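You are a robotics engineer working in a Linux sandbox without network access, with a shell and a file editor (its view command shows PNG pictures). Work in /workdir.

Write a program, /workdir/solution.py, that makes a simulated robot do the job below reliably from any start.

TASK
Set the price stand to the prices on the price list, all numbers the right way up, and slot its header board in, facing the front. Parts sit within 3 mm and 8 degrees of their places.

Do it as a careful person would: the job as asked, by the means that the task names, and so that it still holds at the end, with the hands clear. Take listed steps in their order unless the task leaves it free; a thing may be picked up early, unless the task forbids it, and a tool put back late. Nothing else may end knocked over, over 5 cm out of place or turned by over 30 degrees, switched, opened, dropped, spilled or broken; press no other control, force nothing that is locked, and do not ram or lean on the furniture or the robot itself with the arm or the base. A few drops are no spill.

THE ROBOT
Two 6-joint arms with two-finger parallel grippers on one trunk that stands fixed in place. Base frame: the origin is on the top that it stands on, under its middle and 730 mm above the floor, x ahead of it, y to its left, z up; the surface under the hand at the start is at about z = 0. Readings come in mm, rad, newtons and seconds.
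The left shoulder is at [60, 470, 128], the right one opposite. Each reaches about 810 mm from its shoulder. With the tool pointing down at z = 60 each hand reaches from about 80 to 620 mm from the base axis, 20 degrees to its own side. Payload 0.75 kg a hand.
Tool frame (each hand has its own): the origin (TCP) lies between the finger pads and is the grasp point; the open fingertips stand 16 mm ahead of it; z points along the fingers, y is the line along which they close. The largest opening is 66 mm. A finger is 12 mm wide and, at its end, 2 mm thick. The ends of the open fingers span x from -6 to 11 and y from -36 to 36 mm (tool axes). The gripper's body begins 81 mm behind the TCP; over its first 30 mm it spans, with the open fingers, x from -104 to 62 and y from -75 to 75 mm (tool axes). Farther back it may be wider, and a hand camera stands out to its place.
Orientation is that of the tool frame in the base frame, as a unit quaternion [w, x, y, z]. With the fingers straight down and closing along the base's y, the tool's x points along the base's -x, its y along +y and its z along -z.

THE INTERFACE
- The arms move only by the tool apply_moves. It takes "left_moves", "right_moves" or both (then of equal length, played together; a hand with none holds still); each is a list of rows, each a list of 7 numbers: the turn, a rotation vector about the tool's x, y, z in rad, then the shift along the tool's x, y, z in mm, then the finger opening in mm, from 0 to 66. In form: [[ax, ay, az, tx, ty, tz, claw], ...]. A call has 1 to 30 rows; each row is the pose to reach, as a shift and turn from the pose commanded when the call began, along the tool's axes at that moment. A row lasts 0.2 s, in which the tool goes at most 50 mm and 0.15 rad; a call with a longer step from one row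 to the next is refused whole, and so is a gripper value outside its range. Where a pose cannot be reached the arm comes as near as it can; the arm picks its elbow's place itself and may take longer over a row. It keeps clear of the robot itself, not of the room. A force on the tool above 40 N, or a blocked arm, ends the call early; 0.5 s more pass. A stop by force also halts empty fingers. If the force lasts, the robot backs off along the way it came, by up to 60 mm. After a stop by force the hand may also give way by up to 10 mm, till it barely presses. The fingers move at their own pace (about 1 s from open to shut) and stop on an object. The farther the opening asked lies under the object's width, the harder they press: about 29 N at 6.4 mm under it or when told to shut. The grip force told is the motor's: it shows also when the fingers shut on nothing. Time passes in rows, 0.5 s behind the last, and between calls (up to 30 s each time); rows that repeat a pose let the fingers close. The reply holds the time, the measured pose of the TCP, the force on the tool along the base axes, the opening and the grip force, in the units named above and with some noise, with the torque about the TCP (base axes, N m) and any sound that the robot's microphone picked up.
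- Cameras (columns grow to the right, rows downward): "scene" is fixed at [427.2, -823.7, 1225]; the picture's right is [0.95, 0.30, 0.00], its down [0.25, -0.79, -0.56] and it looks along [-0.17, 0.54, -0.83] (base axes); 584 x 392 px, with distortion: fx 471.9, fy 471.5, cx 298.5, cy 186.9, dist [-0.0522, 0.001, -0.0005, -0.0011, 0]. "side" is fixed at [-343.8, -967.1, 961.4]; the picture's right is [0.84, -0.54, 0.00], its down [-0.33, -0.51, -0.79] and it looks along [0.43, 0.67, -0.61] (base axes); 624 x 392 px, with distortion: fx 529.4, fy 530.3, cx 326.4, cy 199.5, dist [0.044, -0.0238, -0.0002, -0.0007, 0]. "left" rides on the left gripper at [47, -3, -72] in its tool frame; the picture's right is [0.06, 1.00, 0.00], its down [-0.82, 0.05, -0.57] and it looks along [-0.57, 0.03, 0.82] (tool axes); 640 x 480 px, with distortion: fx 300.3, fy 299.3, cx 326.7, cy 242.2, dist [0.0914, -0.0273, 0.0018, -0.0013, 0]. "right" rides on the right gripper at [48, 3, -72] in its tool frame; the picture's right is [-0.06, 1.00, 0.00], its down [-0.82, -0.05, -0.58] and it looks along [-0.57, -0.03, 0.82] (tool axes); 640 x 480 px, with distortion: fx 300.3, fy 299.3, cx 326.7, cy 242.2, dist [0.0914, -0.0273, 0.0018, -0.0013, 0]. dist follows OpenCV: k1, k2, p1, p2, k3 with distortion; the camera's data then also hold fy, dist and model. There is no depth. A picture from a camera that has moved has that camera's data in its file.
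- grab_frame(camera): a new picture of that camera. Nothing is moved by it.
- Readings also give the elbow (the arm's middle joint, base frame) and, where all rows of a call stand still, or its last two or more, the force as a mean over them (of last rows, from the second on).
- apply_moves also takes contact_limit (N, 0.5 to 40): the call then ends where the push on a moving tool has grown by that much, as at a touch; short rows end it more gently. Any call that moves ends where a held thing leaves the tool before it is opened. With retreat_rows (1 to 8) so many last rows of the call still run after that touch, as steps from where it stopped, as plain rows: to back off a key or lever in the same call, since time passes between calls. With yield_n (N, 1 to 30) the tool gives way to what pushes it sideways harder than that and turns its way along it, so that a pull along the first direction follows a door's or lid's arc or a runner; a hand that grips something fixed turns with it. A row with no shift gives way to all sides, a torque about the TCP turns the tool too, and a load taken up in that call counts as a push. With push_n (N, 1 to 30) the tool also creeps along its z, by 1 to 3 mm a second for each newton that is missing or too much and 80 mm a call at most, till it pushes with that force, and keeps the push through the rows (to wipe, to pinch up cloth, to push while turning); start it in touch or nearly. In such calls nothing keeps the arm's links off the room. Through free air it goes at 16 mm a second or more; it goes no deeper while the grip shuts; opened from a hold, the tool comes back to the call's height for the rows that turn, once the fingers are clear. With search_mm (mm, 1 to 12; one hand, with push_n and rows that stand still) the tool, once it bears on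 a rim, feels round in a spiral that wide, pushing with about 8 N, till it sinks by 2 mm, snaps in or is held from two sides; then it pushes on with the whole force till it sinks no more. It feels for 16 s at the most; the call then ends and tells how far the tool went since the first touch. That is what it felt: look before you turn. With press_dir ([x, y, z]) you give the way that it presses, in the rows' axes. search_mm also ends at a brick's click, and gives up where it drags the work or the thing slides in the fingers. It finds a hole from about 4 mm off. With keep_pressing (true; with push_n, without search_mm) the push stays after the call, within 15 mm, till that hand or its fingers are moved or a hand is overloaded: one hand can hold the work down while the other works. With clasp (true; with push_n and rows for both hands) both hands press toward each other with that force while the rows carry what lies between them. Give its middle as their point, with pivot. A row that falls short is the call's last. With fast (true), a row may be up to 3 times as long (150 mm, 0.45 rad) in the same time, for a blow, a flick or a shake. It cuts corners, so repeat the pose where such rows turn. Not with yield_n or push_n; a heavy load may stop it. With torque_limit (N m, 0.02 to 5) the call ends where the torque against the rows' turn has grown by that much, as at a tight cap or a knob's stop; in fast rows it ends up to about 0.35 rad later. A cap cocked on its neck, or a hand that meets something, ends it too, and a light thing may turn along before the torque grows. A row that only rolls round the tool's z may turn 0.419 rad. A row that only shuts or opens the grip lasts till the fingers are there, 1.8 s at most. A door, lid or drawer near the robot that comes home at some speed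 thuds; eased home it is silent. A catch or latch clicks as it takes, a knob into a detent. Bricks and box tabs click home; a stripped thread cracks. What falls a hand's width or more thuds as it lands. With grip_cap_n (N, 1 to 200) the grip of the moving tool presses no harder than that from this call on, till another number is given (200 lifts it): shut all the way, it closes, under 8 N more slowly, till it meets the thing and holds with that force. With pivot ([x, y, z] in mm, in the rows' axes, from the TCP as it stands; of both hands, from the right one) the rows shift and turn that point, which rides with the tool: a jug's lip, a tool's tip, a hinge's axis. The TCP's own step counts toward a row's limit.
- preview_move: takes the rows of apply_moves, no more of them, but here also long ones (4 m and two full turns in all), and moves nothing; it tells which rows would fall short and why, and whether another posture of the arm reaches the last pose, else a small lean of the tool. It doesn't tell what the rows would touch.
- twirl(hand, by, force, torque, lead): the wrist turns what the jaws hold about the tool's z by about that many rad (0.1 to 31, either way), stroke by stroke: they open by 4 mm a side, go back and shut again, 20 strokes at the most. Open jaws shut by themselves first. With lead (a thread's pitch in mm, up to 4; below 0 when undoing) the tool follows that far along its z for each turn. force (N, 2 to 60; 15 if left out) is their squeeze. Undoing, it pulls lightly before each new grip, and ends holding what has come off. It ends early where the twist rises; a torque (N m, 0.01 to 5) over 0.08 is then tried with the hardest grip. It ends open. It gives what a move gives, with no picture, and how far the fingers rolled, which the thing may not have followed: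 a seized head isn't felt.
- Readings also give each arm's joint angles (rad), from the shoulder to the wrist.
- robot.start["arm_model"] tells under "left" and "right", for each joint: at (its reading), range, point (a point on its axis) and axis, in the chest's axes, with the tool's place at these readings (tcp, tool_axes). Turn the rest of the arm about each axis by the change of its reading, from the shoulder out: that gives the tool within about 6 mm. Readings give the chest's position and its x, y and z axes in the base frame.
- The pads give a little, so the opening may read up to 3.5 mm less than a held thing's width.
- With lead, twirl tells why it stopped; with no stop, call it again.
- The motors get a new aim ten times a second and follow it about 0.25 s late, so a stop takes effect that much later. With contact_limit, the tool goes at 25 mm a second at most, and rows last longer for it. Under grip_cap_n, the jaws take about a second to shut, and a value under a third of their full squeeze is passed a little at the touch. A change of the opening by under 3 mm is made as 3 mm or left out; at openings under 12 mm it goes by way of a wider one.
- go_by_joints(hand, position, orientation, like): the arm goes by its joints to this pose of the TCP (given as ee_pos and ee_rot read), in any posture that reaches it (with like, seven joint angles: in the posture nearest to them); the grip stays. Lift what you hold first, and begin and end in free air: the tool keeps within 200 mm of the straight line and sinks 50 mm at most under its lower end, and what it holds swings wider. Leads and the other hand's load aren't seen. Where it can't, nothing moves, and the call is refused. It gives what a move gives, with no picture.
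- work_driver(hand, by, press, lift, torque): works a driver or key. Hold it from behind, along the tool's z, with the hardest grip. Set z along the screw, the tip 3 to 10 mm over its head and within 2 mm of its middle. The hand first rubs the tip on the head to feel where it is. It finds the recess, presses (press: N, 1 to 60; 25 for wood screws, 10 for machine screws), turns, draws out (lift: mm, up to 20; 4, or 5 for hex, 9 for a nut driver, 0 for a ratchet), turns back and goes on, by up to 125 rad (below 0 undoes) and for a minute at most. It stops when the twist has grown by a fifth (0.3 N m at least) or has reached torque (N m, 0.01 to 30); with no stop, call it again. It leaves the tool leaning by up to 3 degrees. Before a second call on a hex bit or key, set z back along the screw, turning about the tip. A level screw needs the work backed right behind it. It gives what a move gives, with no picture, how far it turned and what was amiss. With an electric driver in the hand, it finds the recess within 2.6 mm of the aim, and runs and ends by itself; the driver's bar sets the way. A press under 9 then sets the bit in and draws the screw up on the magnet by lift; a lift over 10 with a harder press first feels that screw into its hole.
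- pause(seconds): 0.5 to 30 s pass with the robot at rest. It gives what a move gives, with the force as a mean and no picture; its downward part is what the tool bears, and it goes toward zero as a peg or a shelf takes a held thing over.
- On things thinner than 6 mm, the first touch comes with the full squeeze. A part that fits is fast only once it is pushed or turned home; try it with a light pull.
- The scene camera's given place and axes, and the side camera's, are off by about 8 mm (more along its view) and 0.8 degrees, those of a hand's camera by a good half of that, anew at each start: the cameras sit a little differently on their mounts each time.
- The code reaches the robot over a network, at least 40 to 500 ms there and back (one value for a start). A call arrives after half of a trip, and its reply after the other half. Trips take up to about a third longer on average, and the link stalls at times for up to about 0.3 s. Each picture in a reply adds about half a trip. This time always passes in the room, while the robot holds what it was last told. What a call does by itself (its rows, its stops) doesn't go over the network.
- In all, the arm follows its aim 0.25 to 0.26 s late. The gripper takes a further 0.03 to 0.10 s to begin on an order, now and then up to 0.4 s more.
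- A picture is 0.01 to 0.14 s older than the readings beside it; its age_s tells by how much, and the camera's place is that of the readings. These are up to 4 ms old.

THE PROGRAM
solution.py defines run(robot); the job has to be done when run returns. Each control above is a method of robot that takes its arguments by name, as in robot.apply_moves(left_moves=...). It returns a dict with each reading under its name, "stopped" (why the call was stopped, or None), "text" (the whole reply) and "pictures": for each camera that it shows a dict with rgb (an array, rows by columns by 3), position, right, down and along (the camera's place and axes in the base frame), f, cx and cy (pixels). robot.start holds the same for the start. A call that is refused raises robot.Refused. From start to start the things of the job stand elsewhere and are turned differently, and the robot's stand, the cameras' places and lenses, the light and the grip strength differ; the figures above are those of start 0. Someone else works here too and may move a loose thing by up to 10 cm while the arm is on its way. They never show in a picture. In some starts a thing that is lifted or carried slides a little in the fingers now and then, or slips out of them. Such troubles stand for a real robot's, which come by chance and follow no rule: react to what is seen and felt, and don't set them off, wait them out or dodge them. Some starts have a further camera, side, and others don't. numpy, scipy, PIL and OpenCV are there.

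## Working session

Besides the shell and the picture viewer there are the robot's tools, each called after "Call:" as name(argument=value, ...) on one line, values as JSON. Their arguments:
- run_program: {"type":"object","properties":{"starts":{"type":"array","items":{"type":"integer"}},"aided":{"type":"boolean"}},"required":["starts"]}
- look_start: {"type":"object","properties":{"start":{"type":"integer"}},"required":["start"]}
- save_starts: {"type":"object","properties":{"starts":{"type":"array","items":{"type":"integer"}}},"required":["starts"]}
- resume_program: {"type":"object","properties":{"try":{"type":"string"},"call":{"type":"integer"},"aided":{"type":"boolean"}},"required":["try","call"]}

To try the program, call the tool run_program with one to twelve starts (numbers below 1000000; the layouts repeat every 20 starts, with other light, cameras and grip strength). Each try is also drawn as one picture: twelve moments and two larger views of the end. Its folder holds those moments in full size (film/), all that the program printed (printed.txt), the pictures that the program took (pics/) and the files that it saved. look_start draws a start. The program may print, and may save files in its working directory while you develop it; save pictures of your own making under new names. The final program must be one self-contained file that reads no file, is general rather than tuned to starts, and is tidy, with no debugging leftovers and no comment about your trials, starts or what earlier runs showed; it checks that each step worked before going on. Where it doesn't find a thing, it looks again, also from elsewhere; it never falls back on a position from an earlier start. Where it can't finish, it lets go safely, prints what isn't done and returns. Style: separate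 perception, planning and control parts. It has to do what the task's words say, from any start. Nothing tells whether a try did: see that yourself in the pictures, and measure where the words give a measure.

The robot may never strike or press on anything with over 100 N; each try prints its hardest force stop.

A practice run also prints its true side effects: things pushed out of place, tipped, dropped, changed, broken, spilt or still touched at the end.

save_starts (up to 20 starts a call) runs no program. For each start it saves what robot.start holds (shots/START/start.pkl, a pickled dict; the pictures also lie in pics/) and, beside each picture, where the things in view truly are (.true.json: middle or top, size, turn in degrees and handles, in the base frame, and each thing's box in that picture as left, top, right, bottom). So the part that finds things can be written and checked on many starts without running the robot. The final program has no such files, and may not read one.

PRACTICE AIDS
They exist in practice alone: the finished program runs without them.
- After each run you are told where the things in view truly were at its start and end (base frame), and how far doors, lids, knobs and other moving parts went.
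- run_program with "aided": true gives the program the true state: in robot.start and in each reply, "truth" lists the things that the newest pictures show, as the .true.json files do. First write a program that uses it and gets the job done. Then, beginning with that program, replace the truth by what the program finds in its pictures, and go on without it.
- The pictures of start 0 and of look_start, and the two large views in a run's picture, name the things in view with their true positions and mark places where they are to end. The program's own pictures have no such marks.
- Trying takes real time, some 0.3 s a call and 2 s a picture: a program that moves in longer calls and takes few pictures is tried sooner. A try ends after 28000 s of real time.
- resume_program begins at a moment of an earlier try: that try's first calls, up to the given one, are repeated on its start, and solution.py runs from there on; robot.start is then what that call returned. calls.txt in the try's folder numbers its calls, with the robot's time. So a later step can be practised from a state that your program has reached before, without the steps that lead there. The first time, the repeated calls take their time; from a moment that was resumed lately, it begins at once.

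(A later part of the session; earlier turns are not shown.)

```bash
cd /workdir && cat parts/37_list.py parts/40_world.py parts/45_scene.py
```

```text
# ======================================================================
# Perception: the price list and the header board
# ======================================================================

def flattened(sights, frame, size, step):
    """The ink on a rectangle that lies round the origin of `frame`, from 0 to 1 and upright,
    taken from the sight (view, seen_as) that shows all of it best; None if none does."""
    xs, ys = (np.arange(-length / 2, length / 2, step) for length in size)
    points = grid(xs, -ys, [0]).reshape(len(xs), len(ys), 3).swapaxes(0, 1)
    options = [(view, view.project(carry(seen_as @ frame, points))) for view, seen_as in sights]
    options = [(view, pixels) for view, pixels in options if view.shows(pixels).all()]
    if not options:
        return None
    view, pixels = max(options, key=lambda option: np.linalg.svd(
        [np.diff(option[1], axis=axis).mean((0, 1)) for axis in (0, 1)], compute_uv=False)[1])
    shade = sample(view.smooth, pixels)[..., 1]
    return np.clip(1 - shade / np.percentile(shade, 85), 0, 1)


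def signature(ink, size):
    """An inked figure cut out and scaled to a standard size, and its width over its height."""
    x, y, width, height = cv2.boundingRect((ink > 0.5 * ink.max()).astype(np.uint8))
    figure = cv2.resize(ink[y:y + height, x:x + width], size, interpolation=cv2.INTER_AREA)
    return standardised(cv2.GaussianBlur(figure, (0, 0), 0.8).ravel()), width / height


def likeness(one, other):
    return one[0] @ other[0] - 0.5 * abs(math.log(one[1] / other[1]))


class PriceList(Shape):
    """The leaning card. Its frame lies on the table under its lower edge, y to the back;
    on its SHEET, y runs up the card."""

    NAME = "price list"
    HALF_WIDTH, LENGTH, LEAN = 210.5, 301.0, 30 * DEG
    SHEET = pose(turn((math.pi / 2 - LEAN, 0, 0))) @ shift(0, 4, 0)
    FACE = np.array([-0.87, 0, 0.5])
    LINES, RULE = (211.5, 168.0, 124.5, 81.0), 241.8
    DIGIT_COLUMNS, NAME_MIDDLE, NAME_SIZE = (105.5, 82.5, 59.5, 36.5), -97.0, (172.0, 40.0)

    def __init__(self):
        across, up, face = self.SHEET[:3, :3].T
        corners = carry(self.SHEET, [(x * self.HALF_WIDTH, y, 0) for y in (0, self.LENGTH) for x in (-1, 1)])
        strokes = [(-180, self.RULE, 180, self.RULE, 40)] + [(x, y - 10, x, y + 2, 3) for y in self.LINES
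                                                             for x in (160.8, 171.2)]
        self.edges = Edges(rectangle(corners[0], corners[1] - corners[0], corners[2] - corners[0], 12, 1, RED)
                           + [(*carry(self.SHEET, [(x0, y0, 0), (x1, y1, 0)]), count, STROKE, np.zeros(3), -GREEN, [face])
                              for x0, y0, x1, y1, count in strokes])
        prices = grid(self.DIGIT_COLUMNS[:3], self.LINES, [0])
        words = np.vstack([grid([-165, -145, -125, 140, 163], self.LINES, [0]), grid([-160, -100, -20], [268], [0])])
        self.probes = carry(self.SHEET, np.vstack([prices, words])).round()
        self.probe_weights = np.repeat([2.0, -1.0], [len(prices), len(words)])
        self.solid = Solid(*([low, high, high * (1, 1.5, 0)] for low, high in zip(corners[:2], corners[2:])))
        self.solids = [self.solid]
        self.digits = []
        for loops in DIGIT_OUTLINES:
            canvas = np.zeros((240, 240), np.float32)
            cv2.fillPoly(canvas, [np.round(loop * (10, -10.8) + 120).astype(np.int32) for loop in loops], 1)
            self.digits.append(signature(canvas, (14, 20)))

    def evidence(self, view):
        """Red print on white counts for, black print against."""
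        ground = cv2.morphologyEx(view.smooth, cv2.MORPH_CLOSE, np.ones((21, 21))) / view.white
        white = (ground[..., 1] > 60) & (ground[..., 2] > 0.85 * ground[..., 0])
        ink = (view.smooth[..., 1] < 0.65 * ground[..., 1]) & white
        return cv2.GaussianBlur(ink * np.where(view.redness > 0.15, 1, -1).astype(np.float32), (0, 0), 4)

    def proves(self, fit):
        rule = self.edges.kind == STROKE
        return fit.share > 0.6 and len(fit.agreeing) >= 50 and rule[fit.agreeing].sum() >= 20

    def name(self, sights, line):
        ink = flattened(sights, self.SHEET @ shift(self.NAME_MIDDLE, line), self.NAME_SIZE, 1.0)
        return None if ink is None or ink.max() < 0.3 else signature(ink, (60, 14))

    def price(self, sights, line):
        """A line's digits from the units up; None unless all are clear."""
        digits = []
        for column in self.DIGIT_COLUMNS:
            ink = flattened(sights, self.SHEET @ shift(column, line), (23, 40), 0.5)
            if ink is None:
                return None
            if (ink > 0.3).mean() < 0.08:
                break
            figure = signature(ink, (14, 20))
            scores = np.array([likeness(figure, digit) for digit in self.digits])
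            if scores.max() < max(0.7, np.sort(scores)[-2] + 0.04):
                return None
            digits.append(int(scores.argmax()))
        return digits or None


def read_prices(list_sights, stand_sights):
    """The digit for each hole (row, column), by matching the stand's labels to the list's
    names; None unless everything could be read."""
    names = [LIST.name(list_sights, line) for line in LIST.LINES]
    prices = [LIST.price(list_sights, line) for line in LIST.LINES]
    labels = [flattened(stand_sights, STAND.label(row), np.subtract(STAND.LABEL, 4), 0.4) for row in range(STAND.ROWS)]
    if any(item is None for item in names + prices + labels):
        return None
    scores = np.array([[likeness(signature(label, (60, 14)), name) for name in names] for label in labels])
    rows, lines = linear_sum_assignment(-scores)
    if scores[rows, lines].min() < 0.45:
        return None
    return {(int(row), column): digit for row, line in zip(rows, lines) for column, digit in enumerate(prices[line])}


class Board(Shape):
    """The header board. Its frame lies in the foot of its tab, y to the back."""

    NAME = "header board"
    HALF_LENGTH, HALF_THICKNESS, HEIGHT, TAB_HALF_LENGTH, TAB_HEIGHT = 80.0, 2.5, 62.0, 60.0, 12.0
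    REST_HEIGHT = 8.0

    def __init__(self):
        length, thickness = self.HALF_LENGTH, self.HALF_THICKNESS
        self.solid = Solid.box((-length, -thickness, self.TAB_HEIGHT), (length, thickness, self.HEIGHT))
        self.tab = Solid.box((-self.TAB_HALF_LENGTH, -thickness, 0), (self.TAB_HALF_LENGTH, thickness, self.TAB_HEIGHT))
        self.solids = [self.solid, self.tab]
        self.holder = Solid.box((-75, -25, -self.REST_HEIGHT), (75, 25, 10))
        sheet = rectangle((2.2 - length, -thickness - 0.2, self.TAB_HEIGHT + 2.2), (155.6, 0, 0), (0, 0, 45.6), 4, 1, GREEN)
        self.edges = Edges(sheet + [(a, b, max(2, round(math.dist(a, b) / 6)), OUTLINE, one + other, GREEN, [one, other])
                                    for a, b, one, other in self.solid.ridges() if max(a[2], b[2]) > self.TAB_HEIGHT])
        face, foot = grid(np.linspace(-72, 72, 9), [-3], [18, 37, 56]), grid(np.linspace(-70, 70, 9), [-16], [10])
        self.probes, self.probe_weights = np.vstack([face, foot]), np.repeat([1.0, -2.0], [len(face), len(foot)])

    def evidence(self, view):
        return view.creaminess - view.woodness

    def proves(self, fit):
        sides = np.bincount(self.edges.group[fit.agreeing], minlength=4)[:4]
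        sheet = (self.edges.kind[fit.visible] == PRINTED).sum()
        return sides.sum() > 0.8 * sheet and sides[:2].min() >= 12 and sides[2:].max() >= 6


class BoardTop(Shape):
    """The board's upper edge: all of it that a camera sees whose fingers straddle it."""

    def __init__(self):
        self.solids = BOARD.solids
        corner = np.array([-BOARD.HALF_LENGTH, -BOARD.HALF_THICKNESS, BOARD.HEIGHT])
        self.edges = Edges(rectangle(corner, corner * (-2, 0, 0), corner * (0, -2, 0), 2.5, -1, WOOD_SHADE))

    def proves(self, fit):
        return fit.share > 0.6 and np.bincount(self.edges.group[fit.agreeing], minlength=2)[:2].min() >= 10


LIST, BOARD = PriceList(), Board()
BOARD_TOP = BoardTop()
# ======================================================================
# Perception: a map of the table, estimated together with the arms' errors
# ======================================================================

class ArmModel:
    """Where an arm's tool and camera truly are at given joint readings. The errors are
    six joint offsets, a twist of the arm's foot and a twist of its hand."""

    SIZE = 18

    def __init__(self, kinematics, mount):
        self.kinematics, self.mount = kinematics, mount
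        self.shoulder = pose(None, kinematics.shoulder)
        self.set_errors(np.zeros(self.SIZE))
        self.stiffness = np.diag(1 / np.repeat([0.06, 0.06, 0.015, 5, 0.02, 3], 3) ** 2)
        for waist, lift, bend, roll in grid((-0.8, 0.8), (0.0, 0.6), (1.0, 1.7), (-1.5, 1.5)):
            tool, slopes = self.slopes(np.array([waist, lift - 0.9, bend, 0, 2.47 - lift - bend, roll]))
            fingertip = (adjoint(inverse(tool)) @ slopes)[3:] / 25
            self.stiffness += fingertip.T @ fingertip

    def set_errors(self, errors):
        self.errors = errors
        self.foot = self.shoulder @ twist(errors[6:12]) @ inverse(self.shoulder)
        self.hand = twist(errors[12:])
        self.from_foot, self.from_hand = inverse(self.foot), inverse(self.hand)

    def tool(self, angles):
        return self.foot @ self.kinematics.tool(angles + self.errors[:6]) @ self.hand

    def angles(self, tool):
        return self.kinematics.solve(self.from_foot @ tool @ self.from_hand) - self.errors[:6]

    def slopes(self, angles):
        """The tool's pose, and its twist in the base frame per unit of each error."""
        tool, points, axes = self.kinematics.chain(angles + self.errors[:6])
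        tool = self.foot @ tool @ self.hand
        joints = adjoint(self.foot) @ np.hstack([axes, np.cross(points, axes)]).T
        return tool, np.hstack([joints, adjoint(self.shoulder), adjoint(tool)])


ON_TABLE = spread((0.05, 0.05, 60), (500, 500, 0.1))
VIEW_DOUBT = spread(0.2, 0.8)
FIT_DOUBT = spread(0.1, 0.2)


@dataclass(eq=False)
class Thing:
    """A thing on the table. Its kind is a block's digit or a name; `leeway` is the
    covariance with which it may lie off the pose `rest`."""
    kind: object
    rest: np.ndarray
    leeway: np.ndarray

    def __post_init__(self):
        self.place, self.present = self.rest, True


@dataclass(eq=False)
class Shot:
    """What one picture showed, as (thing, pose in the camera's frame, information)."""
    model: ArmModel
    angles: np.ndarray
    sightings: list = field(default_factory=list)
    slip: np.ndarray = field(default_factory=lambda: np.zeros(6))

    @property
    def tool(self):
        return self.model.tool(self.angles) @ twist(self.slip)

    @property
    def camera(self):
        return self.tool @ self.model.mount

    def add(self, thing, fit):
        self.sightings.append((thing, fit.seen_as, fit.information_with(FIT_DOUBT)))


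def levelled(frame, height=0.0):
    return flat_pose(frame[0, 3], frame[1, 3], yaw_of(frame), height)


class World:
    """A least-squares estimate of all things' places and both arms' errors."""

    GATE = 30.0

    def __init__(self, models):
        self.models, self.things, self.shots = models, [], []
        self.adjust()

    def _columns(self):
        columns, start = {}, 0
        for item, size in [(model, model.SIZE) for model in self.models] + [(thing, 6) for thing in self.things]:
            columns[item], start = np.arange(start, start + size), start + size
        return columns, start

    def _equations(self, shot):
        """A shot's normal equations, with the slip of its own camera solved out."""
        tool, slopes = shot.model.slopes(shot.angles)
        to_camera = inverse(tool @ twist(shot.slip) @ shot.model.mount)
        moves = np.hstack([adjoint(tool), slopes])
        count = len(shot.sightings)
        jacobian = np.hstack([np.vstack([-adjoint(inverse(thing.place)) @ moves for thing, _, _ in shot.sightings]),
                              np.eye(6 * count)]).reshape(count, 6, -1)
        misses = np.array([untwist(inverse(seen_as) @ to_camera @ thing.place) for thing, seen_as, _ in shot.sightings])
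        information = np.array([sighting[2] for sighting in shot.sightings])
        stiffness, weights, own = np.linalg.inv(VIEW_DOUBT), np.ones(count), jacobian[..., :6]
        for _ in range(3):
            weighted = (information * weights[:, None, None] @ own).reshape(-1, 6).T
            loose = np.linalg.solve(weighted @ own.reshape(-1, 6) + 1e-3 * stiffness, -weighted @ misses.ravel())
            left = misses + own @ loose
            weights = 1 / (1 + np.einsum("ki,kij,kj->k", left, information, left) / 25)
        weighted = (information * weights[:, None, None] @ jacobian).reshape(6 * count, -1).T
        matrix, pull = weighted @ jacobian.reshape(6 * count, -1), -weighted @ misses.ravel()
        pull[:6] -= stiffness @ shot.slip
        slip = np.linalg.solve(matrix[:6, :6] + stiffness, np.column_stack([pull[:6], matrix[:6, 6:]]))
        return matrix[6:, 6:] - matrix[6:, :6] @ slip[:, 1:], pull[6:] - matrix[6:, :6] @ slip[:, 0], slip

    def adjust(self, rounds=1):
        self.columns, size = self._columns()
        for _ in range(rounds):
            matrix, pull, slips = np.zeros((size, size)), np.zeros(size), []
            parts = [(self.columns[model], model.stiffness, -model.stiffness @ model.errors) for model in self.models]
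            for thing in self.things:
                stiffness = np.linalg.inv(thing.leeway)
                parts.append((self.columns[thing], stiffness, stiffness @ untwist(inverse(thing.place) @ thing.rest)))
            for shot in self.shots:
                if shot.sightings:
                    columns = np.concatenate([self.columns[shot.model]] + [self.columns[s[0]] for s in shot.sightings])
                    *part, slip = self._equations(shot)
                    parts.append((columns, *part))
                    slips.append((shot, columns, slip))
            for columns, part_matrix, part_pull in parts:
                matrix[np.ix_(columns, columns)] += part_matrix
                pull[columns] += part_pull
            self.covariance = np.linalg.inv(matrix)
            step = self.covariance @ pull
            for model in self.models:
                model.set_errors(model.errors + step[self.columns[model]])
            for thing in self.things:
                thing.place = thing.place @ twist(step[self.columns[thing]])
            for shot, columns, slip in slips:
                shot.slip = shot.slip + slip[:, 0] - slip[:, 1:] @ step[columns]

    def camera_doubt(self, shot):
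        """The covariance of a shot's camera, before what it shows is taken into account."""
        tool, slopes = shot.model.slopes(shot.angles)
        slopes, columns = adjoint(inverse(tool @ shot.model.mount)) @ slopes, self.columns[shot.model]
        return slopes @ self.covariance[np.ix_(columns, columns)] @ slopes.T + 4 * VIEW_DOUBT

    def enter(self, shot, finds):
        """Maps finds (kind, Fit); each joins a known thing that it can well be."""
        known = [thing for thing in self.things if thing.present]
        new = [Thing(kind, levelled(shot.camera @ fit.seen_as), ON_TABLE) for kind, fit in finds]
        for thing, (_, fit) in zip(new, finds):
            shot.add(thing, fit)
        self.things += new
        self.adjust(2)
        pairs = [(one, other) for one in new for other in known
                 if one.kind == other.kind and close(one.place, other.place, 50, 20)]
        same = max((self._pairing(pairs, first) for first in pairs), key=lambda result: result[0], default=(0, {}))[1]
        shot.sightings = [(same.get(thing, thing), *rest) for thing, *rest in shot.sightings]
        self.things = [thing for thing in self.things if thing not in same]
        self.adjust()
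        return [same.get(thing, thing) for thing in new]

    def _pairing(self, pairs, first):
        """Takes the `first` pair to be one thing, then ever the pair that fits best."""
        difference = np.zeros((len(pairs), 3, len(self.covariance)))
        for rows, (one, other) in zip(difference, pairs):
            rows[:, self.columns[one][2:5]], rows[:, self.columns[other][2:5]] = np.eye(3), -np.eye(3)
        difference = difference.reshape(3 * len(pairs), -1)
        doubt = difference @ self.covariance @ difference.T + np.diag(np.tile([1.5 * DEG, 1, 1], len(pairs)) ** 2)
        gaps = np.concatenate([untwist(inverse(other.place) @ one.place)[2:5] for one, other in pairs])
        rows = {pair: slice(3 * k, 3 * k + 3) for k, pair in enumerate(pairs)}
        merit, same, choices = 0.0, {}, [first]
        while choices:
            misfits = [gaps[rows[pair]] @ np.linalg.solve(doubt[rows[pair], rows[pair]], gaps[rows[pair]])
                       for pair in choices]
            if min(misfits) > self.GATE:
                break
            one, other = choices[np.argmin(misfits)]
            merit, same[one], taken = merit + self.GATE - min(misfits), other, rows[one, other]
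            gain = doubt[:, taken] @ np.linalg.inv(doubt[taken, taken])
            gaps, doubt = gaps - gain @ gaps[taken], doubt - gain @ doubt[taken]
            choices = [(one, other) for one, other in pairs if one not in same and other not in same.values()]
        return merit, same
class Scene:
    """What is known of the table: the map, the pictures behind it, and the work done so far."""

    LEEWAY = {STAND: ON_TABLE, BOARD: spread((1, 0.2, 60), (500, 500, 0.3))}

    def __init__(self, models):
        self.world = World(models)
        self.sights = []
        self.fixtures = {}
        self.list_place = None
        self.seated = {}
        self.holder_place = None

    @property
    def stand(self):
        return self.fixtures[STAND].place

    @property
    def blocks(self):
        return [thing for thing in self.world.things if thing.present and not isinstance(thing.kind, Shape)]

    def views(self, count=0):
        """The latest pictures, with the best estimate of where they were taken from."""
        for view, shot in self.sights[-count:]:
            view.camera = shot.camera
        return [view for view, _ in self.sights[-count:]]

    def solids(self, but=(), stand=None):
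        """All that is on the table, as (solid, pose); `stand` supposes another place for the stand."""
        solids = [(BLOCK.solid, thing.place) for thing in self.blocks if thing not in but]
        if STAND in self.fixtures:
            stand = self.stand if stand is None else stand
            solids += [((BOARD if hole == SLOT else BLOCK).solid, stand @ STAND.seat(hole))
                       for hole in self.seated if hole not in but]
            solids += [(step, stand) for step in STAND.solids if STAND not in but]
        if BOARD in self.fixtures and BOARD not in but:
            solids.append((BOARD.solid, self.fixtures[BOARD].place))
        for solid, place in ((BOARD.holder, self.holder_place), (LIST.solid, self.list_place)):
            if place is not None:
                solids.append((solid, place))
        return solids

    def track(self, shape, view, place, doubt, reaches):
        """Fits a large thing near a place, leaving out what other things hide of it."""
        screens = [(solid, raised(where, -1.4) if solid is BLOCK.solid else where, 1.0)
                   for solid, where in self.solids(stand=place if shape is STAND else None) + view.robot
                   if solid not in shape.solids]
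        return (STAND.filled(frozenset(self.seated)) if shape is STAND else shape).track(view, place, doubt, reaches, screens)

    def take_in(self, view, shot):
        """Adds a picture to the map, and returns the blocks that it shows."""
        self.world.shots.append(shot)
        self.sights = self.sights[-23:] + [(view, shot)]
        view.camera = shot.camera
        doubt = self.world.camera_doubt(shot)
        for shape in list(self.fixtures):
            self._follow(shape, view, shot, doubt)
        self.world.adjust()
        view.camera = shot.camera
        finds = []
        for digit, _, fit in BLOCK.find(view):
            place = view.camera @ fit.seen_as
            height_doubt = math.sqrt(doubt_of(fit.seen_as, doubt)[5, 5]) + (norm(fit.seen_as[:3, 3]) / 150) ** 2
            if abs(place[2, 3]) < 1.5 + 3 * height_doubt and tilt_of(place) < 14 * DEG and not self.on_stand(place):
                finds.append((digit, fit))
        seen = self.world.enter(shot, finds)
        view.camera = shot.camera
        for thing in self.blocks:
            if thing not in seen and any(close(thing.place, other.place, 20, 180) for other in seen):
                thing.present = False
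        return seen

    def on_stand(self, place):
        return STAND in self.fixtures and np.abs(carry(inverse(self.stand), place[:3, 3])[:2]).max() < STAND.HALF_DEPTH

    def _follow(self, shape, view, shot, camera_doubt):
        """Sights a fixture again; if it has been shifted, it is mapped anew."""
        thing = self.fixtures[shape]
        guess = inverse(view.camera) @ thing.place
        doubt = doubt_of(guess, camera_doubt)
        fit = self.track(shape, view, thing.place, doubt + spread((0.1, 0.1, 1.5), (3, 3, 0.1)), (12, 8, 4, 2))
        if fit is None or fit.share < 0.75:
            return
        miss = untwist(inverse(guess) @ fit.seen_as)
        if miss @ np.linalg.solve(doubt + np.linalg.inv(fit.information + np.eye(6) * 1e-2), miss) > 40:
            thing = self.map_anew(shape, view.camera @ fit.seen_as)
        shot.add(thing, fit)

    def map_anew(self, shape, place):
        if shape in self.fixtures:
            self.fixtures[shape].present = False
        self.fixtures[shape] = Thing(shape, levelled(place, shape.REST_HEIGHT), self.LEEWAY[shape])
        self.world.things.append(self.fixtures[shape])
        if shape is BOARD:
            self.holder_place = self.fixtures[shape].place
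        return self.fixtures[shape]

    def find(self, shape, count=0):
        """Looks for a large thing anywhere in the latest pictures."""
        views = self.views(count)
        trials = [[self.track(shape, view, place, spread((1.5, 1.5, 4), (9, 9, 4)), (16, 10, 6, 3, 2))
                   for view in views] for place in shape.candidates(views, 5)]
        fits = max(trials, key=lambda fits: sum(len(fit.agreeing) * fit.share ** 6 for fit in fits if fit), default=[])
        good = [(view, shot, fit) for (view, shot), fit in zip(self.sights[-count:], fits) if fit and fit.share > 0.8]
        if sum(len(fit.agreeing) for _, _, fit in good) < 70:
            return False
        view, _, fit = max(good, key=lambda sight: len(sight[2].agreeing) / norm(sight[2].seen_as[:3, 3]))
        place = view.camera @ fit.seen_as
        if shape is LIST:
            self.list_place = levelled(place)
            return True
        thing = self.map_anew(shape, place)
        for view, shot, fit in good:
            if close(view.camera @ fit.seen_as, place, 15, 6):
                shot.add(thing, fit)
        self.world.adjust(3)
        return True

    def prices(self):
        views = self.views()
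        fits = [(view, LIST.track(view, self.list_place, spread(1.5, 6), (12, 6, 3, 2))) for view in views]
        return read_prices([(view, fit.seen_as) for view, fit in fits if fit and fit.share > 0.75],
                           [(view, seen_as) for view, shot in self.sights
                            for thing, seen_as, _ in shot.sightings if thing.kind is STAND])

    def as_last_seen(self, thing):
        """A thing's place according to the latest picture alone; None if it isn't in it."""
        shot = self.sights[-1][1]
        for other, seen_as, information in shot.sightings:
            if other is thing:
                return blend(thing.place, spread((0.3, 0.3, 1), (1.5, 1.5, 0.7)), shot.camera @ seen_as, information)[0]
        return None

    def stand_as_last_seen(self):
        return self.as_last_seen(self.fixtures[STAND])

    def block_in_hole(self, hole, digit):
        """Whether the latest picture shows this digit seated in the hole."""
        view, stand = self.sights[-1][0], self.stand_as_last_seen()
        if stand is None:
            return False
        seat = stand @ STAND.seat(hole)
        screens = [(solid, inverse(seat) @ place, 0.0) for solid, place in self.solids([hole])
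                   if solid is BLOCK.solid] + [(Solid.box((-60, -60, 0), (60, 60, STAND.HOLE_DEPTH)), np.eye(4), 1.0)]
        fit = BLOCK.track(view, digit, inverse(view.camera) @ seat, spread(3, 3), screens=screens)
        return (fit is not None and close(view.camera @ fit.seen_as, seat, 2.2, 5)
                and BLOCK.read(view, fit.seen_as).argmax() == digit)
```

```bash
cd /workdir && cat parts/50_planning.py parts/55_handover.py parts/60_control.py
```

```text
# ======================================================================
# Planning: room for the hand, grips and paths
# ======================================================================

def finger_solid(side):
    return Solid(*([(x, side * y, z) for x, y in ((x0, y0), (x1, y0), (x1, y1), (x0, y1))]
                   for x0, x1, y0, y1, z in ((-2.6, 7.4, 0, 2.2, TIP_REACH), (-31, 33, 6, 37, -66))))


FINGERS = {side: finger_solid(side) for side in (-1, 1)}
HAND_BODY = [Solid.box((-28, -80, -115), (28, 80, -68)), Solid.box((25, -15, -102), (64, 15, -72)),
             Solid(*([(x, y, z) for x, z in ((-30, -95), (-97, -92), (-124, -135), (-85, -160), (-30, -160))]
                     for y in (-30, 30))),
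             Solid.box((-42, -42, -240), (42, 42, -112))]
FOREARM = Solid.box((-30, -42, -36), (330, 42, 36))
BODY_MARGIN = 7.0
OPEN = 66.0
ROBOT_BODY = [(solid, np.eye(4)) for solid in (Solid.octagon(48, 95), Solid.box((-80, -30, 95), (28, 30, 500)))]
ROBOT_BODY += [(Solid.octagon(*size), shift(60, y, 0)) for size in ((106, 9), (78, 85), (60, 170)) for y in (-470, 470)]


def hand_solids(tool, opening):
    """The hand's parts as (solid, pose, the extra room it wants)."""
    return ([(FINGERS[side], tool @ shift(0, side * opening / 2, 0), 0.0) for side in FINGERS]
            + [(solid, tool, BODY_MARGIN) for solid in HAND_BODY])


def forearm_solid(model, tool):
    _, points, axes = model.kinematics.chain(model.angles(tool))
    return FOREARM, pose(np.column_stack([axes[3], axes[2], np.cross(axes[3], axes[2])]), points[2]), BODY_MARGIN


class Room:
    """The obstacles above the table. Far out to its sides, where low things lie that aren't
    mapped, the hand's body keeps higher."""

    AMPLE, SIDES, CLUTTER = 25.0, 370.0, 25.0

    def __init__(self, solids, body=ROBOT_BODY):
        self.solids = [*solids, *body]
        self.middles = np.array([carry(place, solid.middle) for solid, place in self.solids])
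        self.radii = np.array([solid.radius for solid, _ in self.solids])
        self.inverses = [inverse(place) for _, place in self.solids]

    def clearance(self, parts, table=True):
        """The least distance of some parts (solid, pose, margin) from the obstacles and the table."""
        least = self.AMPLE
        for part, place, margin in parts:
            if table:
                _, ys, zs = carry(place, part.corners).T
                least = min(least, (zs - margin - (margin > 0) * (np.abs(ys) > self.SIDES) * self.CLUTTER).min())
            to_part = inverse(place)
            for k in np.flatnonzero(part.distance(carry(to_part, self.middles)) - self.radii - margin < least):
                solid, where = self.solids[k]
                relative = self.inverses[k] @ place
                if (carry(relative, part.corners) @ solid.normals.T - solid.offsets).min(0).max() - margin < least:
                    least = min(least, solid.distance(carry(relative, part.wire)).min() - margin,
                                part.distance(carry(to_part @ where, solid.wire)).min() - margin)
        return least


def strain(model, tool, least_slack=16):
    """A cost that rises as the arm nears the ends of its range; infinite beyond them."""
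    kinematics, angles = model.kinematics, model.angles(tool)
    slack = kinematics.slack(angles)
    play = min((angles - kinematics.limits[:, 0]).min(), (kinematics.limits[:, 1] - angles).min(), angles[4] - 0.25)
    if slack < least_slack or play < least_slack / 200:
        return math.inf
    return max(0, 1 - slack / 60) ** 2 + max(0, 1 - play / 0.35) ** 2


def downward(yaw, lean=0.0):
    """The tool pointing down with its camera on the side opposite to `yaw`; a lean
    turns the fingers toward the camera's side."""
    return pose(turn((0, 0, yaw)) @ turn((0, math.pi + lean, 0)))


def lean_of(tool):
    return math.pi - tilt_of(tool)


@dataclass(eq=False)
class Hold:
    """A way to hold a thing: the tool's pose in its frame, and how much worse than the best it is."""
    tool: np.ndarray
    cost: float


@dataclass(eq=False)
class Grip:
    """A hold that an arm can take, or let go of, at some place."""
    model: ArmModel
    hold: Hold
    opening: float
    cost: float


BLOCK_HOLDS = [Hold(shift(0, 0, 14 + 6.5 * math.cos(lean)) @ downward(quarter * math.pi / 2, lean)
                    @ shift(-PAD_MIDDLE, 0, -11), 0.6 * (quarter % 2))
               for quarter in range(4) for lean in np.arange(-180, 180, 7.5) * DEG]
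TAKING, LEAVING = (42, 35, 29), (34, 29)


def grips(models, room, place, holds, openings, strict=True):
    """All grips that are in reach and have room at a thing's place, the best first. Plans are
    made with strict margins, so that they still hold after a closer look."""
    found, (most_lean, slack, least_room) = [], (54, 16, 1.0) if strict else (68, 6, -1.0)
    for hold in holds:
        tool = place @ hold.tool
        if lean_of(tool) > most_lean * DEG:
            continue
        strains = [strain(model, tool, slack) for model in models]
        strains = [cost + strain(model, raised(tool, 50), slack / 2) if cost < math.inf else cost
                   for model, cost in zip(models, strains)]
        if min(strains) == math.inf:
            continue
        for opening in openings:
            clearance = room.clearance(hand_solids(tool, opening))
            if clearance > (least_room if opening == openings[-1] else 3.0):
                cost = hold.cost + (lean_of(tool) / 0.6) ** 2 + (openings[0] - opening) / 20 + 0.5 / max(clearance, 1)
                found += [Grip(model, hold, opening, cost + extra)
                          for model, extra in zip(models, strains) if extra < math.inf]
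                break
    return sorted(found, key=lambda grip: grip.cost)


@dataclass
class Transfer:
    """One carry. With `via`, it ends at that place on the table instead of the goal."""
    take: Grip
    leave: Grip
    cost: float
    via: np.ndarray = None


def direct_transfer(takes, leaves):
    matching = {(grip.model, grip.hold): grip for grip in leaves}
    return min((Transfer(take, leave, take.cost + leave.cost) for take in takes
                if (leave := matching.get((take.model, take.hold)))), key=lambda plan: plan.cost, default=None)


def free_spots(room):
    """Places on the table that have room for a block, and the cost of using each."""
    spots = []
    for x, y in grid(np.arange(120, 441, 32), np.arange(-320, 321, 32)):
        clearance = room.clearance([(Solid.box((-16, -16, 0), (16, 16, 30)), flat_pose(x, y, 0, 0), 0.0)], table=False)
        if clearance > 12:
            spots.append((x, y, (room.AMPLE - clearance) / 20))
    return spots


def relayed_transfer(room, place, takes, leaves):
    """The best carry to a place on the table from which the block can go straight to its goal."""
    options = []
    for x, y, spot_cost in free_spots(room):
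        spot_cost += math.dist((x, y), place[:2, 3]) / 1000
        for yaw in np.arange(0, 360, 45) * DEG:
            options.append((spot_cost, flat_pose(x, y, yaw)))
    vias = np.array([via for _, via in options])
    costs = np.array([cost for cost, _ in options])
    for side in (takes, leaves):
        costs = costs + np.min([grip.cost + rough_cost(grip.model, vias @ grip.hold.tool) for grip in side], 0,
                               initial=math.inf)
    best = None
    for k in np.argsort(costs)[:60]:
        if costs[k] >= (best.cost - 0.3 if best else math.inf):
            break
        legs = [direct_transfer(side[:12], grips(list({grip.model for grip in side[:12]}), room, vias[k],
                                                 {grip.hold for grip in side[:12]}, openings))
                for side, openings in ((takes, LEAVING), (leaves, TAKING))]
        if all(legs):
            cost = legs[0].cost + legs[1].cost + options[k][0]
            if best is None or cost < best.cost:
                best = Transfer(legs[0].take, legs[0].leave, cost, vias[k])
    return best


def rough_cost(model, tools):
    """The cost of lean and stretch for many tool poses at once."""
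    kinematics = model.kinematics
    wrists = tools[:, :3, 3] - tools[:, :3, :3] @ kinematics.hand
    slack = kinematics.upper + kinematics.fore - norm(wrists - kinematics.shoulder, axis=1)
    lean = np.arccos(np.clip(-tools[:, 2, 2], -1, 1))
    return np.where((slack > 25) & (lean < 54 * DEG), (lean / 0.6) ** 2 + 2 * np.maximum(0, 1 - slack / 65) ** 2, math.inf)


def sweep(model, start, end):
    """Tool poses from start to end: the TCP goes straight, and the wrist turns as its joints allow."""
    first, last = model.angles(start), model.angles(end)
    count = 1 + int(max(math.dist(start[:3, 3], end[:3, 3]) / 20, np.abs(last - first).max() / 0.12))
    tools = []
    for part in np.arange(1, count + 1) / count:
        turned = model.tool(first + part * (last - first))
        tools.append(pose(turned[:3, :3], (1 - part) * start[:3, 3] + part * end[:3, 3]))
    return tools


def within_reach(model, tool):
    """The pose, drawn toward the shoulder if the arm would have to be fully stretched."""
    inward = unit((model.kinematics.shoulder - tool[:3, 3]) * (1, 1, 0))
    for _ in range(40):
        if model.kinematics.slack(model.angles(tool)) >= 7:
            break
        tool = shift(*(4 * inward)) @ tool
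    return tool


def plan_path(model, room, start, end, parts_at):
    """The lowest clear path up, across and down; `parts_at` gives the moving solids at a tool pose."""
    needed = min(14.0, max(room.clearance(parts_at(end)) - 2, 3.0))
    lowest = min(start[2, 3], end[2, 3])
    turning_place = (290, math.copysign(190, model.kinematics.shoulder[1]))
    options = [(lowest + rise, False) for rise in (0, 15, 30, 45, 60, 80, 110)] + [(max(lowest, z), True) for z in (150, 220)]
    for height, detour in options:
        stops = [within_reach(model, raised(tool, max(0, height - tool[2, 3]))) for tool in (start, end)]
        if detour:
            stops[1:1] = [pose(tool[:3, :3], (*turning_place, height)) for tool in (start, end)]
        across = [tool for one, other in zip(stops, stops[1:]) for tool in sweep(model, one, other)]
        if all(room.clearance(parts_at(tool)) >= needed and strain(model, tool, 2) < math.inf for tool in across):
            return sweep(model, start, stops[0]) + across + sweep(model, stops[-1], end)
    return None


def viewpoint(model, room, now, target, sight, distance, spot=(0, -0.42, 1)):
    """A tool pose from which the camera has `target` near the line of sight `spot`, looking
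    as nearly along `sight` as the arm allows; None if there is none."""
    ray = model.mount[:3, :3] @ unit(np.array(spot, float))
    options = []
    for yaw, lean, side in grid(np.arange(0, 360, 30), (-50, -35, -20, -5, 10, 25), (-25, 0, 25)) * DEG:
        turned = downward(yaw, lean) @ pose(turn((side, 0, 0)))
        tool = shift(*target) @ turned @ shift(*-(model.mount[:3, 3] + distance * ray))
        off = math.acos(np.clip(turned[:3, :3] @ ray @ sight, -1, 1))
        options.append(((off / 0.4) ** 2 + lean_of(tool) ** 2 + 0.3 * apart(tool, now)[1], tool))
    for cost, tool in sorted(options, key=lambda option: option[0]):
        if cost < 8 and strain(model, tool) < 0.6 and room.clearance(hand_solids(tool, OPEN)) > 20:
            return tool
    return None
# ======================================================================
# Planning: holding the board, and passing it from hand to hand
# ======================================================================

def clear_of_board(tool):
    return Room([(BOARD.solid, np.eye(4))], ()).clearance([(solid, tool, 0.0) for solid in HAND_BODY], table=False) > 6


BOARD_HOLDS = [Hold(tool, (x / 70) ** 2)
               for x, flip, lean in grid((0, -30, 30, -55, 55), (0, math.pi), np.arange(-50, 51, 10) * DEG)
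               if clear_of_board(tool := shift(x, 0, 40) @ downward(flip, lean) @ shift(-PAD_MIDDLE, 0, -11))]
PINCHING = (30, 18)


def backed(tool, distance):
    return tool @ shift(0, 0, -distance)


def hands_fit(giving, taking):
    """Whether two hands have room side by side at their holds, also while they come and go."""
    return all(Room([part[:2] for part in hand_solids(backed(giving.tool, one), PINCHING[0])], ())
               .clearance(hand_solids(backed(taking.tool, other), PINCHING[0]), table=False) > 22
               for one, other in ((0, 0), (50, 0), (0, 50)))


def handed_transfer(room, takes, leaves):
    """The best way to pass the board in the air, at `via`, to a hand that can slot it in."""
    vias = np.array([flat_pose(x, y, yaw * DEG, z) @ twist(np.array([roll * DEG, 0, 0, 0, 0, 0]))
                     @ twist(np.array([0, pitch * DEG, 0, 0, 0, 0])) for x, y, z, yaw, roll, pitch in
                     grid((260, 330), (-70, 0, 70), (130, 170), np.arange(0, 360, 30), (-45, 0, 45), (-25, 0, 25))])
    costs = {grip: rough_cost(grip.model, vias @ grip.hold.tool) for grip in takes + leaves}
    pairs = [(take.cost + 2 * leave.cost + (costs[take] + costs[leave]).min() / 2, take, leave)
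             for take in takes for leave in leaves if take.model is not leave.model]
    for cost, take, leave in sorted(pairs, key=lambda pair: pair[0]):
        if cost == math.inf or not hands_fit(take.hold, leave.hold):
            continue
        for via in vias[np.argsort(costs[take] + costs[leave])[:60]]:
            tools = [(grip.model, via @ grip.hold.tool) for grip in (take, leave)]
            if all(strain(model, backed(tool, back)) < 0.7 for model, tool in tools for back in (0, 60)):
                one, other = (hand_solids(tool, PINCHING[0]) + [forearm_solid(model, tool)] for model, tool in tools)
                if min(room.clearance(one + other + [(BOARD.solid, via, 0.0)]),
                       Room([part[:2] for part in one]).clearance(other)) > 18:
                    return Transfer(take, leave, cost, via)
    return None
# ======================================================================
# Control: one arm with its gripper and camera
# ======================================================================

class Setback(Exception):
    """A step didn't work, so it is time to look and plan again."""


class Dropped(Setback):
    """The load has left the fingers."""


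class Stuck(Exception):
    """The job can't go on."""


@dataclass
class Load:
    """What a hand holds: a block's digit or the board, its pose in the tool frame and its width."""
    kind: object
    in_hand: np.ndarray
    width: float

    @property
    def pad(self):
        """Where the fingers pinch it, in its own frame."""
        return inverse(self.in_hand) @ shift(PAD_MIDDLE, 0, 12)

    def solids(self, tool):
        return [(solid, tool @ self.in_hand) for solid in (BOARD.solids if self.kind is BOARD else [BLOCK.solid])]


class Hand:
    """Brings the true tool to wanted poses. The soft joints trail their command by their
    sag and by a band of friction, so each is led by that much in the way it has to go."""

    SAG = np.array([0, 21 / 550, 10 / 290, 0, 0, 0]) / 1000
    DRAG = np.array([0, 14 / 550, 0, 0, 0, 0]) / 1000
    FRICTION = np.array([4.5, 0.5, 7, 2.5, 2.5, 5]) / 1000

    def __init__(self, robot, side):
        self.robot, self.side = robot, side
        self.kinematics = Kinematics(robot.start["arm_model"][side], robot.start["chest position"][2])
        self._read(robot.start)
        self.told_mount = inverse(self.reading) @ View(robot.start["pictures"][side]).told
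        self.model = ArmModel(self.kinematics, self.told_mount)
        self.white = np.ones(3, np.float32)
        self.slip = np.eye(4)
        self.ways, self.bias = np.zeros(6), np.zeros(6)
        self.opening, self.load = OPEN, None
        self.aim = self.kinematics.tool(self.angles + self._bands(self.angles)[0])
        self.aim_is_known = False

    @property
    def tool(self):
        return self.model.tool(self.angles) @ self.slip

    def solids(self, tool, opening=0.0):
        """Forearm, hand and load with the tool at some pose."""
        held = [(*part, 0.0) for part in self.load.solids(tool)] if self.load else []
        return hand_solids(tool, max(self.width, opening)) + [forearm_solid(self.model, tool)] + held

    def _read(self, reply):
        by_joints = self.kinematics.tool(self.kinematics.from_readings(reply[f"{self.side}_joint angles"]))
        self.reading = pose(by_joints[:3, :3], reply[f"{self.side}_ee_pos"])
        self.angles = self.kinematics.solve(self.reading)
        self.width = reply[f"{self.side}_gripper_width"]
        return reply

    def _bands(self, angles):
        """The middle and the half width of the band in which each joint trails its command."""
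        _, points, axes = self.kinematics.chain(angles)
        levers = (np.cross(points[4] - points, UP) * axes).sum(1)
        return levers * self.SAG, self.FRICTION + np.abs(levers) * self.DRAG

    def restate_aim(self):
        """Rows count from the commanded pose, so that is set outright when it is in doubt."""
        if not self.aim_is_known:
            x, y, z, w = Rotation.from_matrix(self.aim[:3, :3]).as_quat().tolist()
            with suppress(self.robot.Refused):
                self.robot.go_by_joints(hand=self.side, position=self.aim[:3, 3].tolist(), orientation=[w, x, y, z])
                self.aim_is_known = True
            self._read(self.robot.pause(seconds=0.5))

    def _play(self, aims, **limits):
        """Commands a row of poses; False if the robot stopped on the way."""
        steps, stopped = [], False
        for one, other in zip([self.aim] + aims, aims):
            distance, angle = apart(one, other)
            count = 1 + int(max(distance / 45, angle / 0.145))
            steps += [between(one, other, (k + 1) / count) for k in range(count)]
        while steps and not stopped:
            part, steps = steps[:30], steps[30:]
            rows = [[*untwist(inverse(self.aim) @ aim).tolist(), float(self.opening)] for aim in part]
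            stopped = self._read(self.robot.apply_moves(**{f"{self.side}_moves": rows}, **limits))["stopped"]
            self.aim = part[-1] if not stopped else min(
                [self.aim] + part, key=lambda aim: np.dot(apart(aim, self.reading), (1, 100)))
        if stopped:
            self.aim_is_known = False
            self._read(self.robot.pause(seconds=1.0))
        if self.load and self.width < 0.5 * self.load.width:
            self.load = None
            raise Dropped
        return not stopped

    def _learn(self, before):
        """Corrects the bands by how far the joints trail after a move from the angles `before`."""
        sag, band = self._bands(self.angles)
        lag, moved = self.kinematics.solve(self.aim) - self.angles - sag, self.angles - before
        self.bias += 0.55 * (np.abs(moved) > 0.005) * (lag - np.sign(moved) * band - self.bias)
        self.bias = np.clip(self.bias, lag - band, lag + band)
        self.ways = (lag - self.bias) / band

    def follow(self, tools, **limits):
        """Moves the true tool through some poses and eases it to rest at the last."""
        path = [self.angles] + [self.model.angles(tool @ inverse(self.slip)) for tool in tools]
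        path[-1:] = [path[-1] + part * (path[-2] - path[-1]) for part in (0.4, 0.12, 0, 0)]
        aims, turned_at, ways = [], self.angles, self.ways
        for angles in path[1:]:
            moving = (np.abs(angles - turned_at) > 0.002) | ((angles - turned_at) * ways > 0)
            ways = np.where(moving, np.sign(angles - turned_at), ways)
            turned_at = np.where(moving, angles, turned_at)
            sag, band = self._bands(angles)
            aims.append(self.kinematics.tool(angles + sag + ways * band))
        arrived, self.bias = self._play(aims, **limits), np.zeros(6)
        self._learn(path[-min(len(path), 7)])
        return arrived

    def steer(self, tool, **limits):
        """A short shift down and sideways, exact at the fingertips or the load's foot. It keeps the
        commanded turn, since small changes of that come out unevenly, and seeks the shift that
        drags the joints into place."""
        point = self.load.in_hand[:3, 3] if self.load else (PAD_MIDDLE, 0, TIP_REACH)
        start, aims, aim, angles = carry(self.tool, point), [], self.aim, self.angles
        way = np.minimum(carry(tool, point) - start, (math.inf, math.inf, 0))
        sag, band = self._bands(angles)
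        for part in (0.3, 0.65, 0.9, 1):
            for _ in range(9):
                free = self.kinematics.solve(aim) - sag - self.bias
                dragged = np.clip(angles, free - band, free + band)
                aim = shift(*0.6 * (start + part * way - carry(self.model.tool(dragged) @ self.slip, point))) @ aim
            aims.append(aim)
            angles = dragged
        before, arrived = self.angles, self._play(aims + [aim], **limits)
        self._learn(before)
        return arrived

    def home_in(self, tool, height):
        """Comes down to some height right above a pose."""
        self.follow([raised(tool, height + rest) for rest in (20, 15, 10)])
        self.steer(raised(tool, height))

    def press_to(self, tool, **limits):
        """Goes down to a pose, a second time if it falls short."""
        if self.steer(tool, **limits) and self.tool[2, 3] > tool[2, 3] + 1.5:
            self.steer(tool, **limits)

    def feel_down(self, tool, radii):
        """Goes down to a pose. A load that bears on a rim above it is slid round in circles until it sinks."""
        bias = self.bias
        for radius, angle in [(0, 0), *grid(radii, np.arange(0, 360, 60) * DEG)]:
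            self.bias = bias.copy()
            if not self.steer(shift(radius * math.cos(angle), radius * math.sin(angle)) @ tool):
                break
            if self.tool[2, 3] < tool[2, 3] + 3:
                return True
        return False

    def rise(self, height):
        return self.follow([raised(self.tool, part) for part in np.linspace(3, height, 1 + int(height / 9))])

    def set_fingers(self, opening):
        self.opening, self.load = opening, None
        self._play([self.aim] * 4)

    def photograph(self):
        view = View(self.robot.grab_frame(camera=self.side)["pictures"][self.side])
        return view, Shot(self.model, self.kinematics.solve(view.told @ inverse(self.told_mount)))
```

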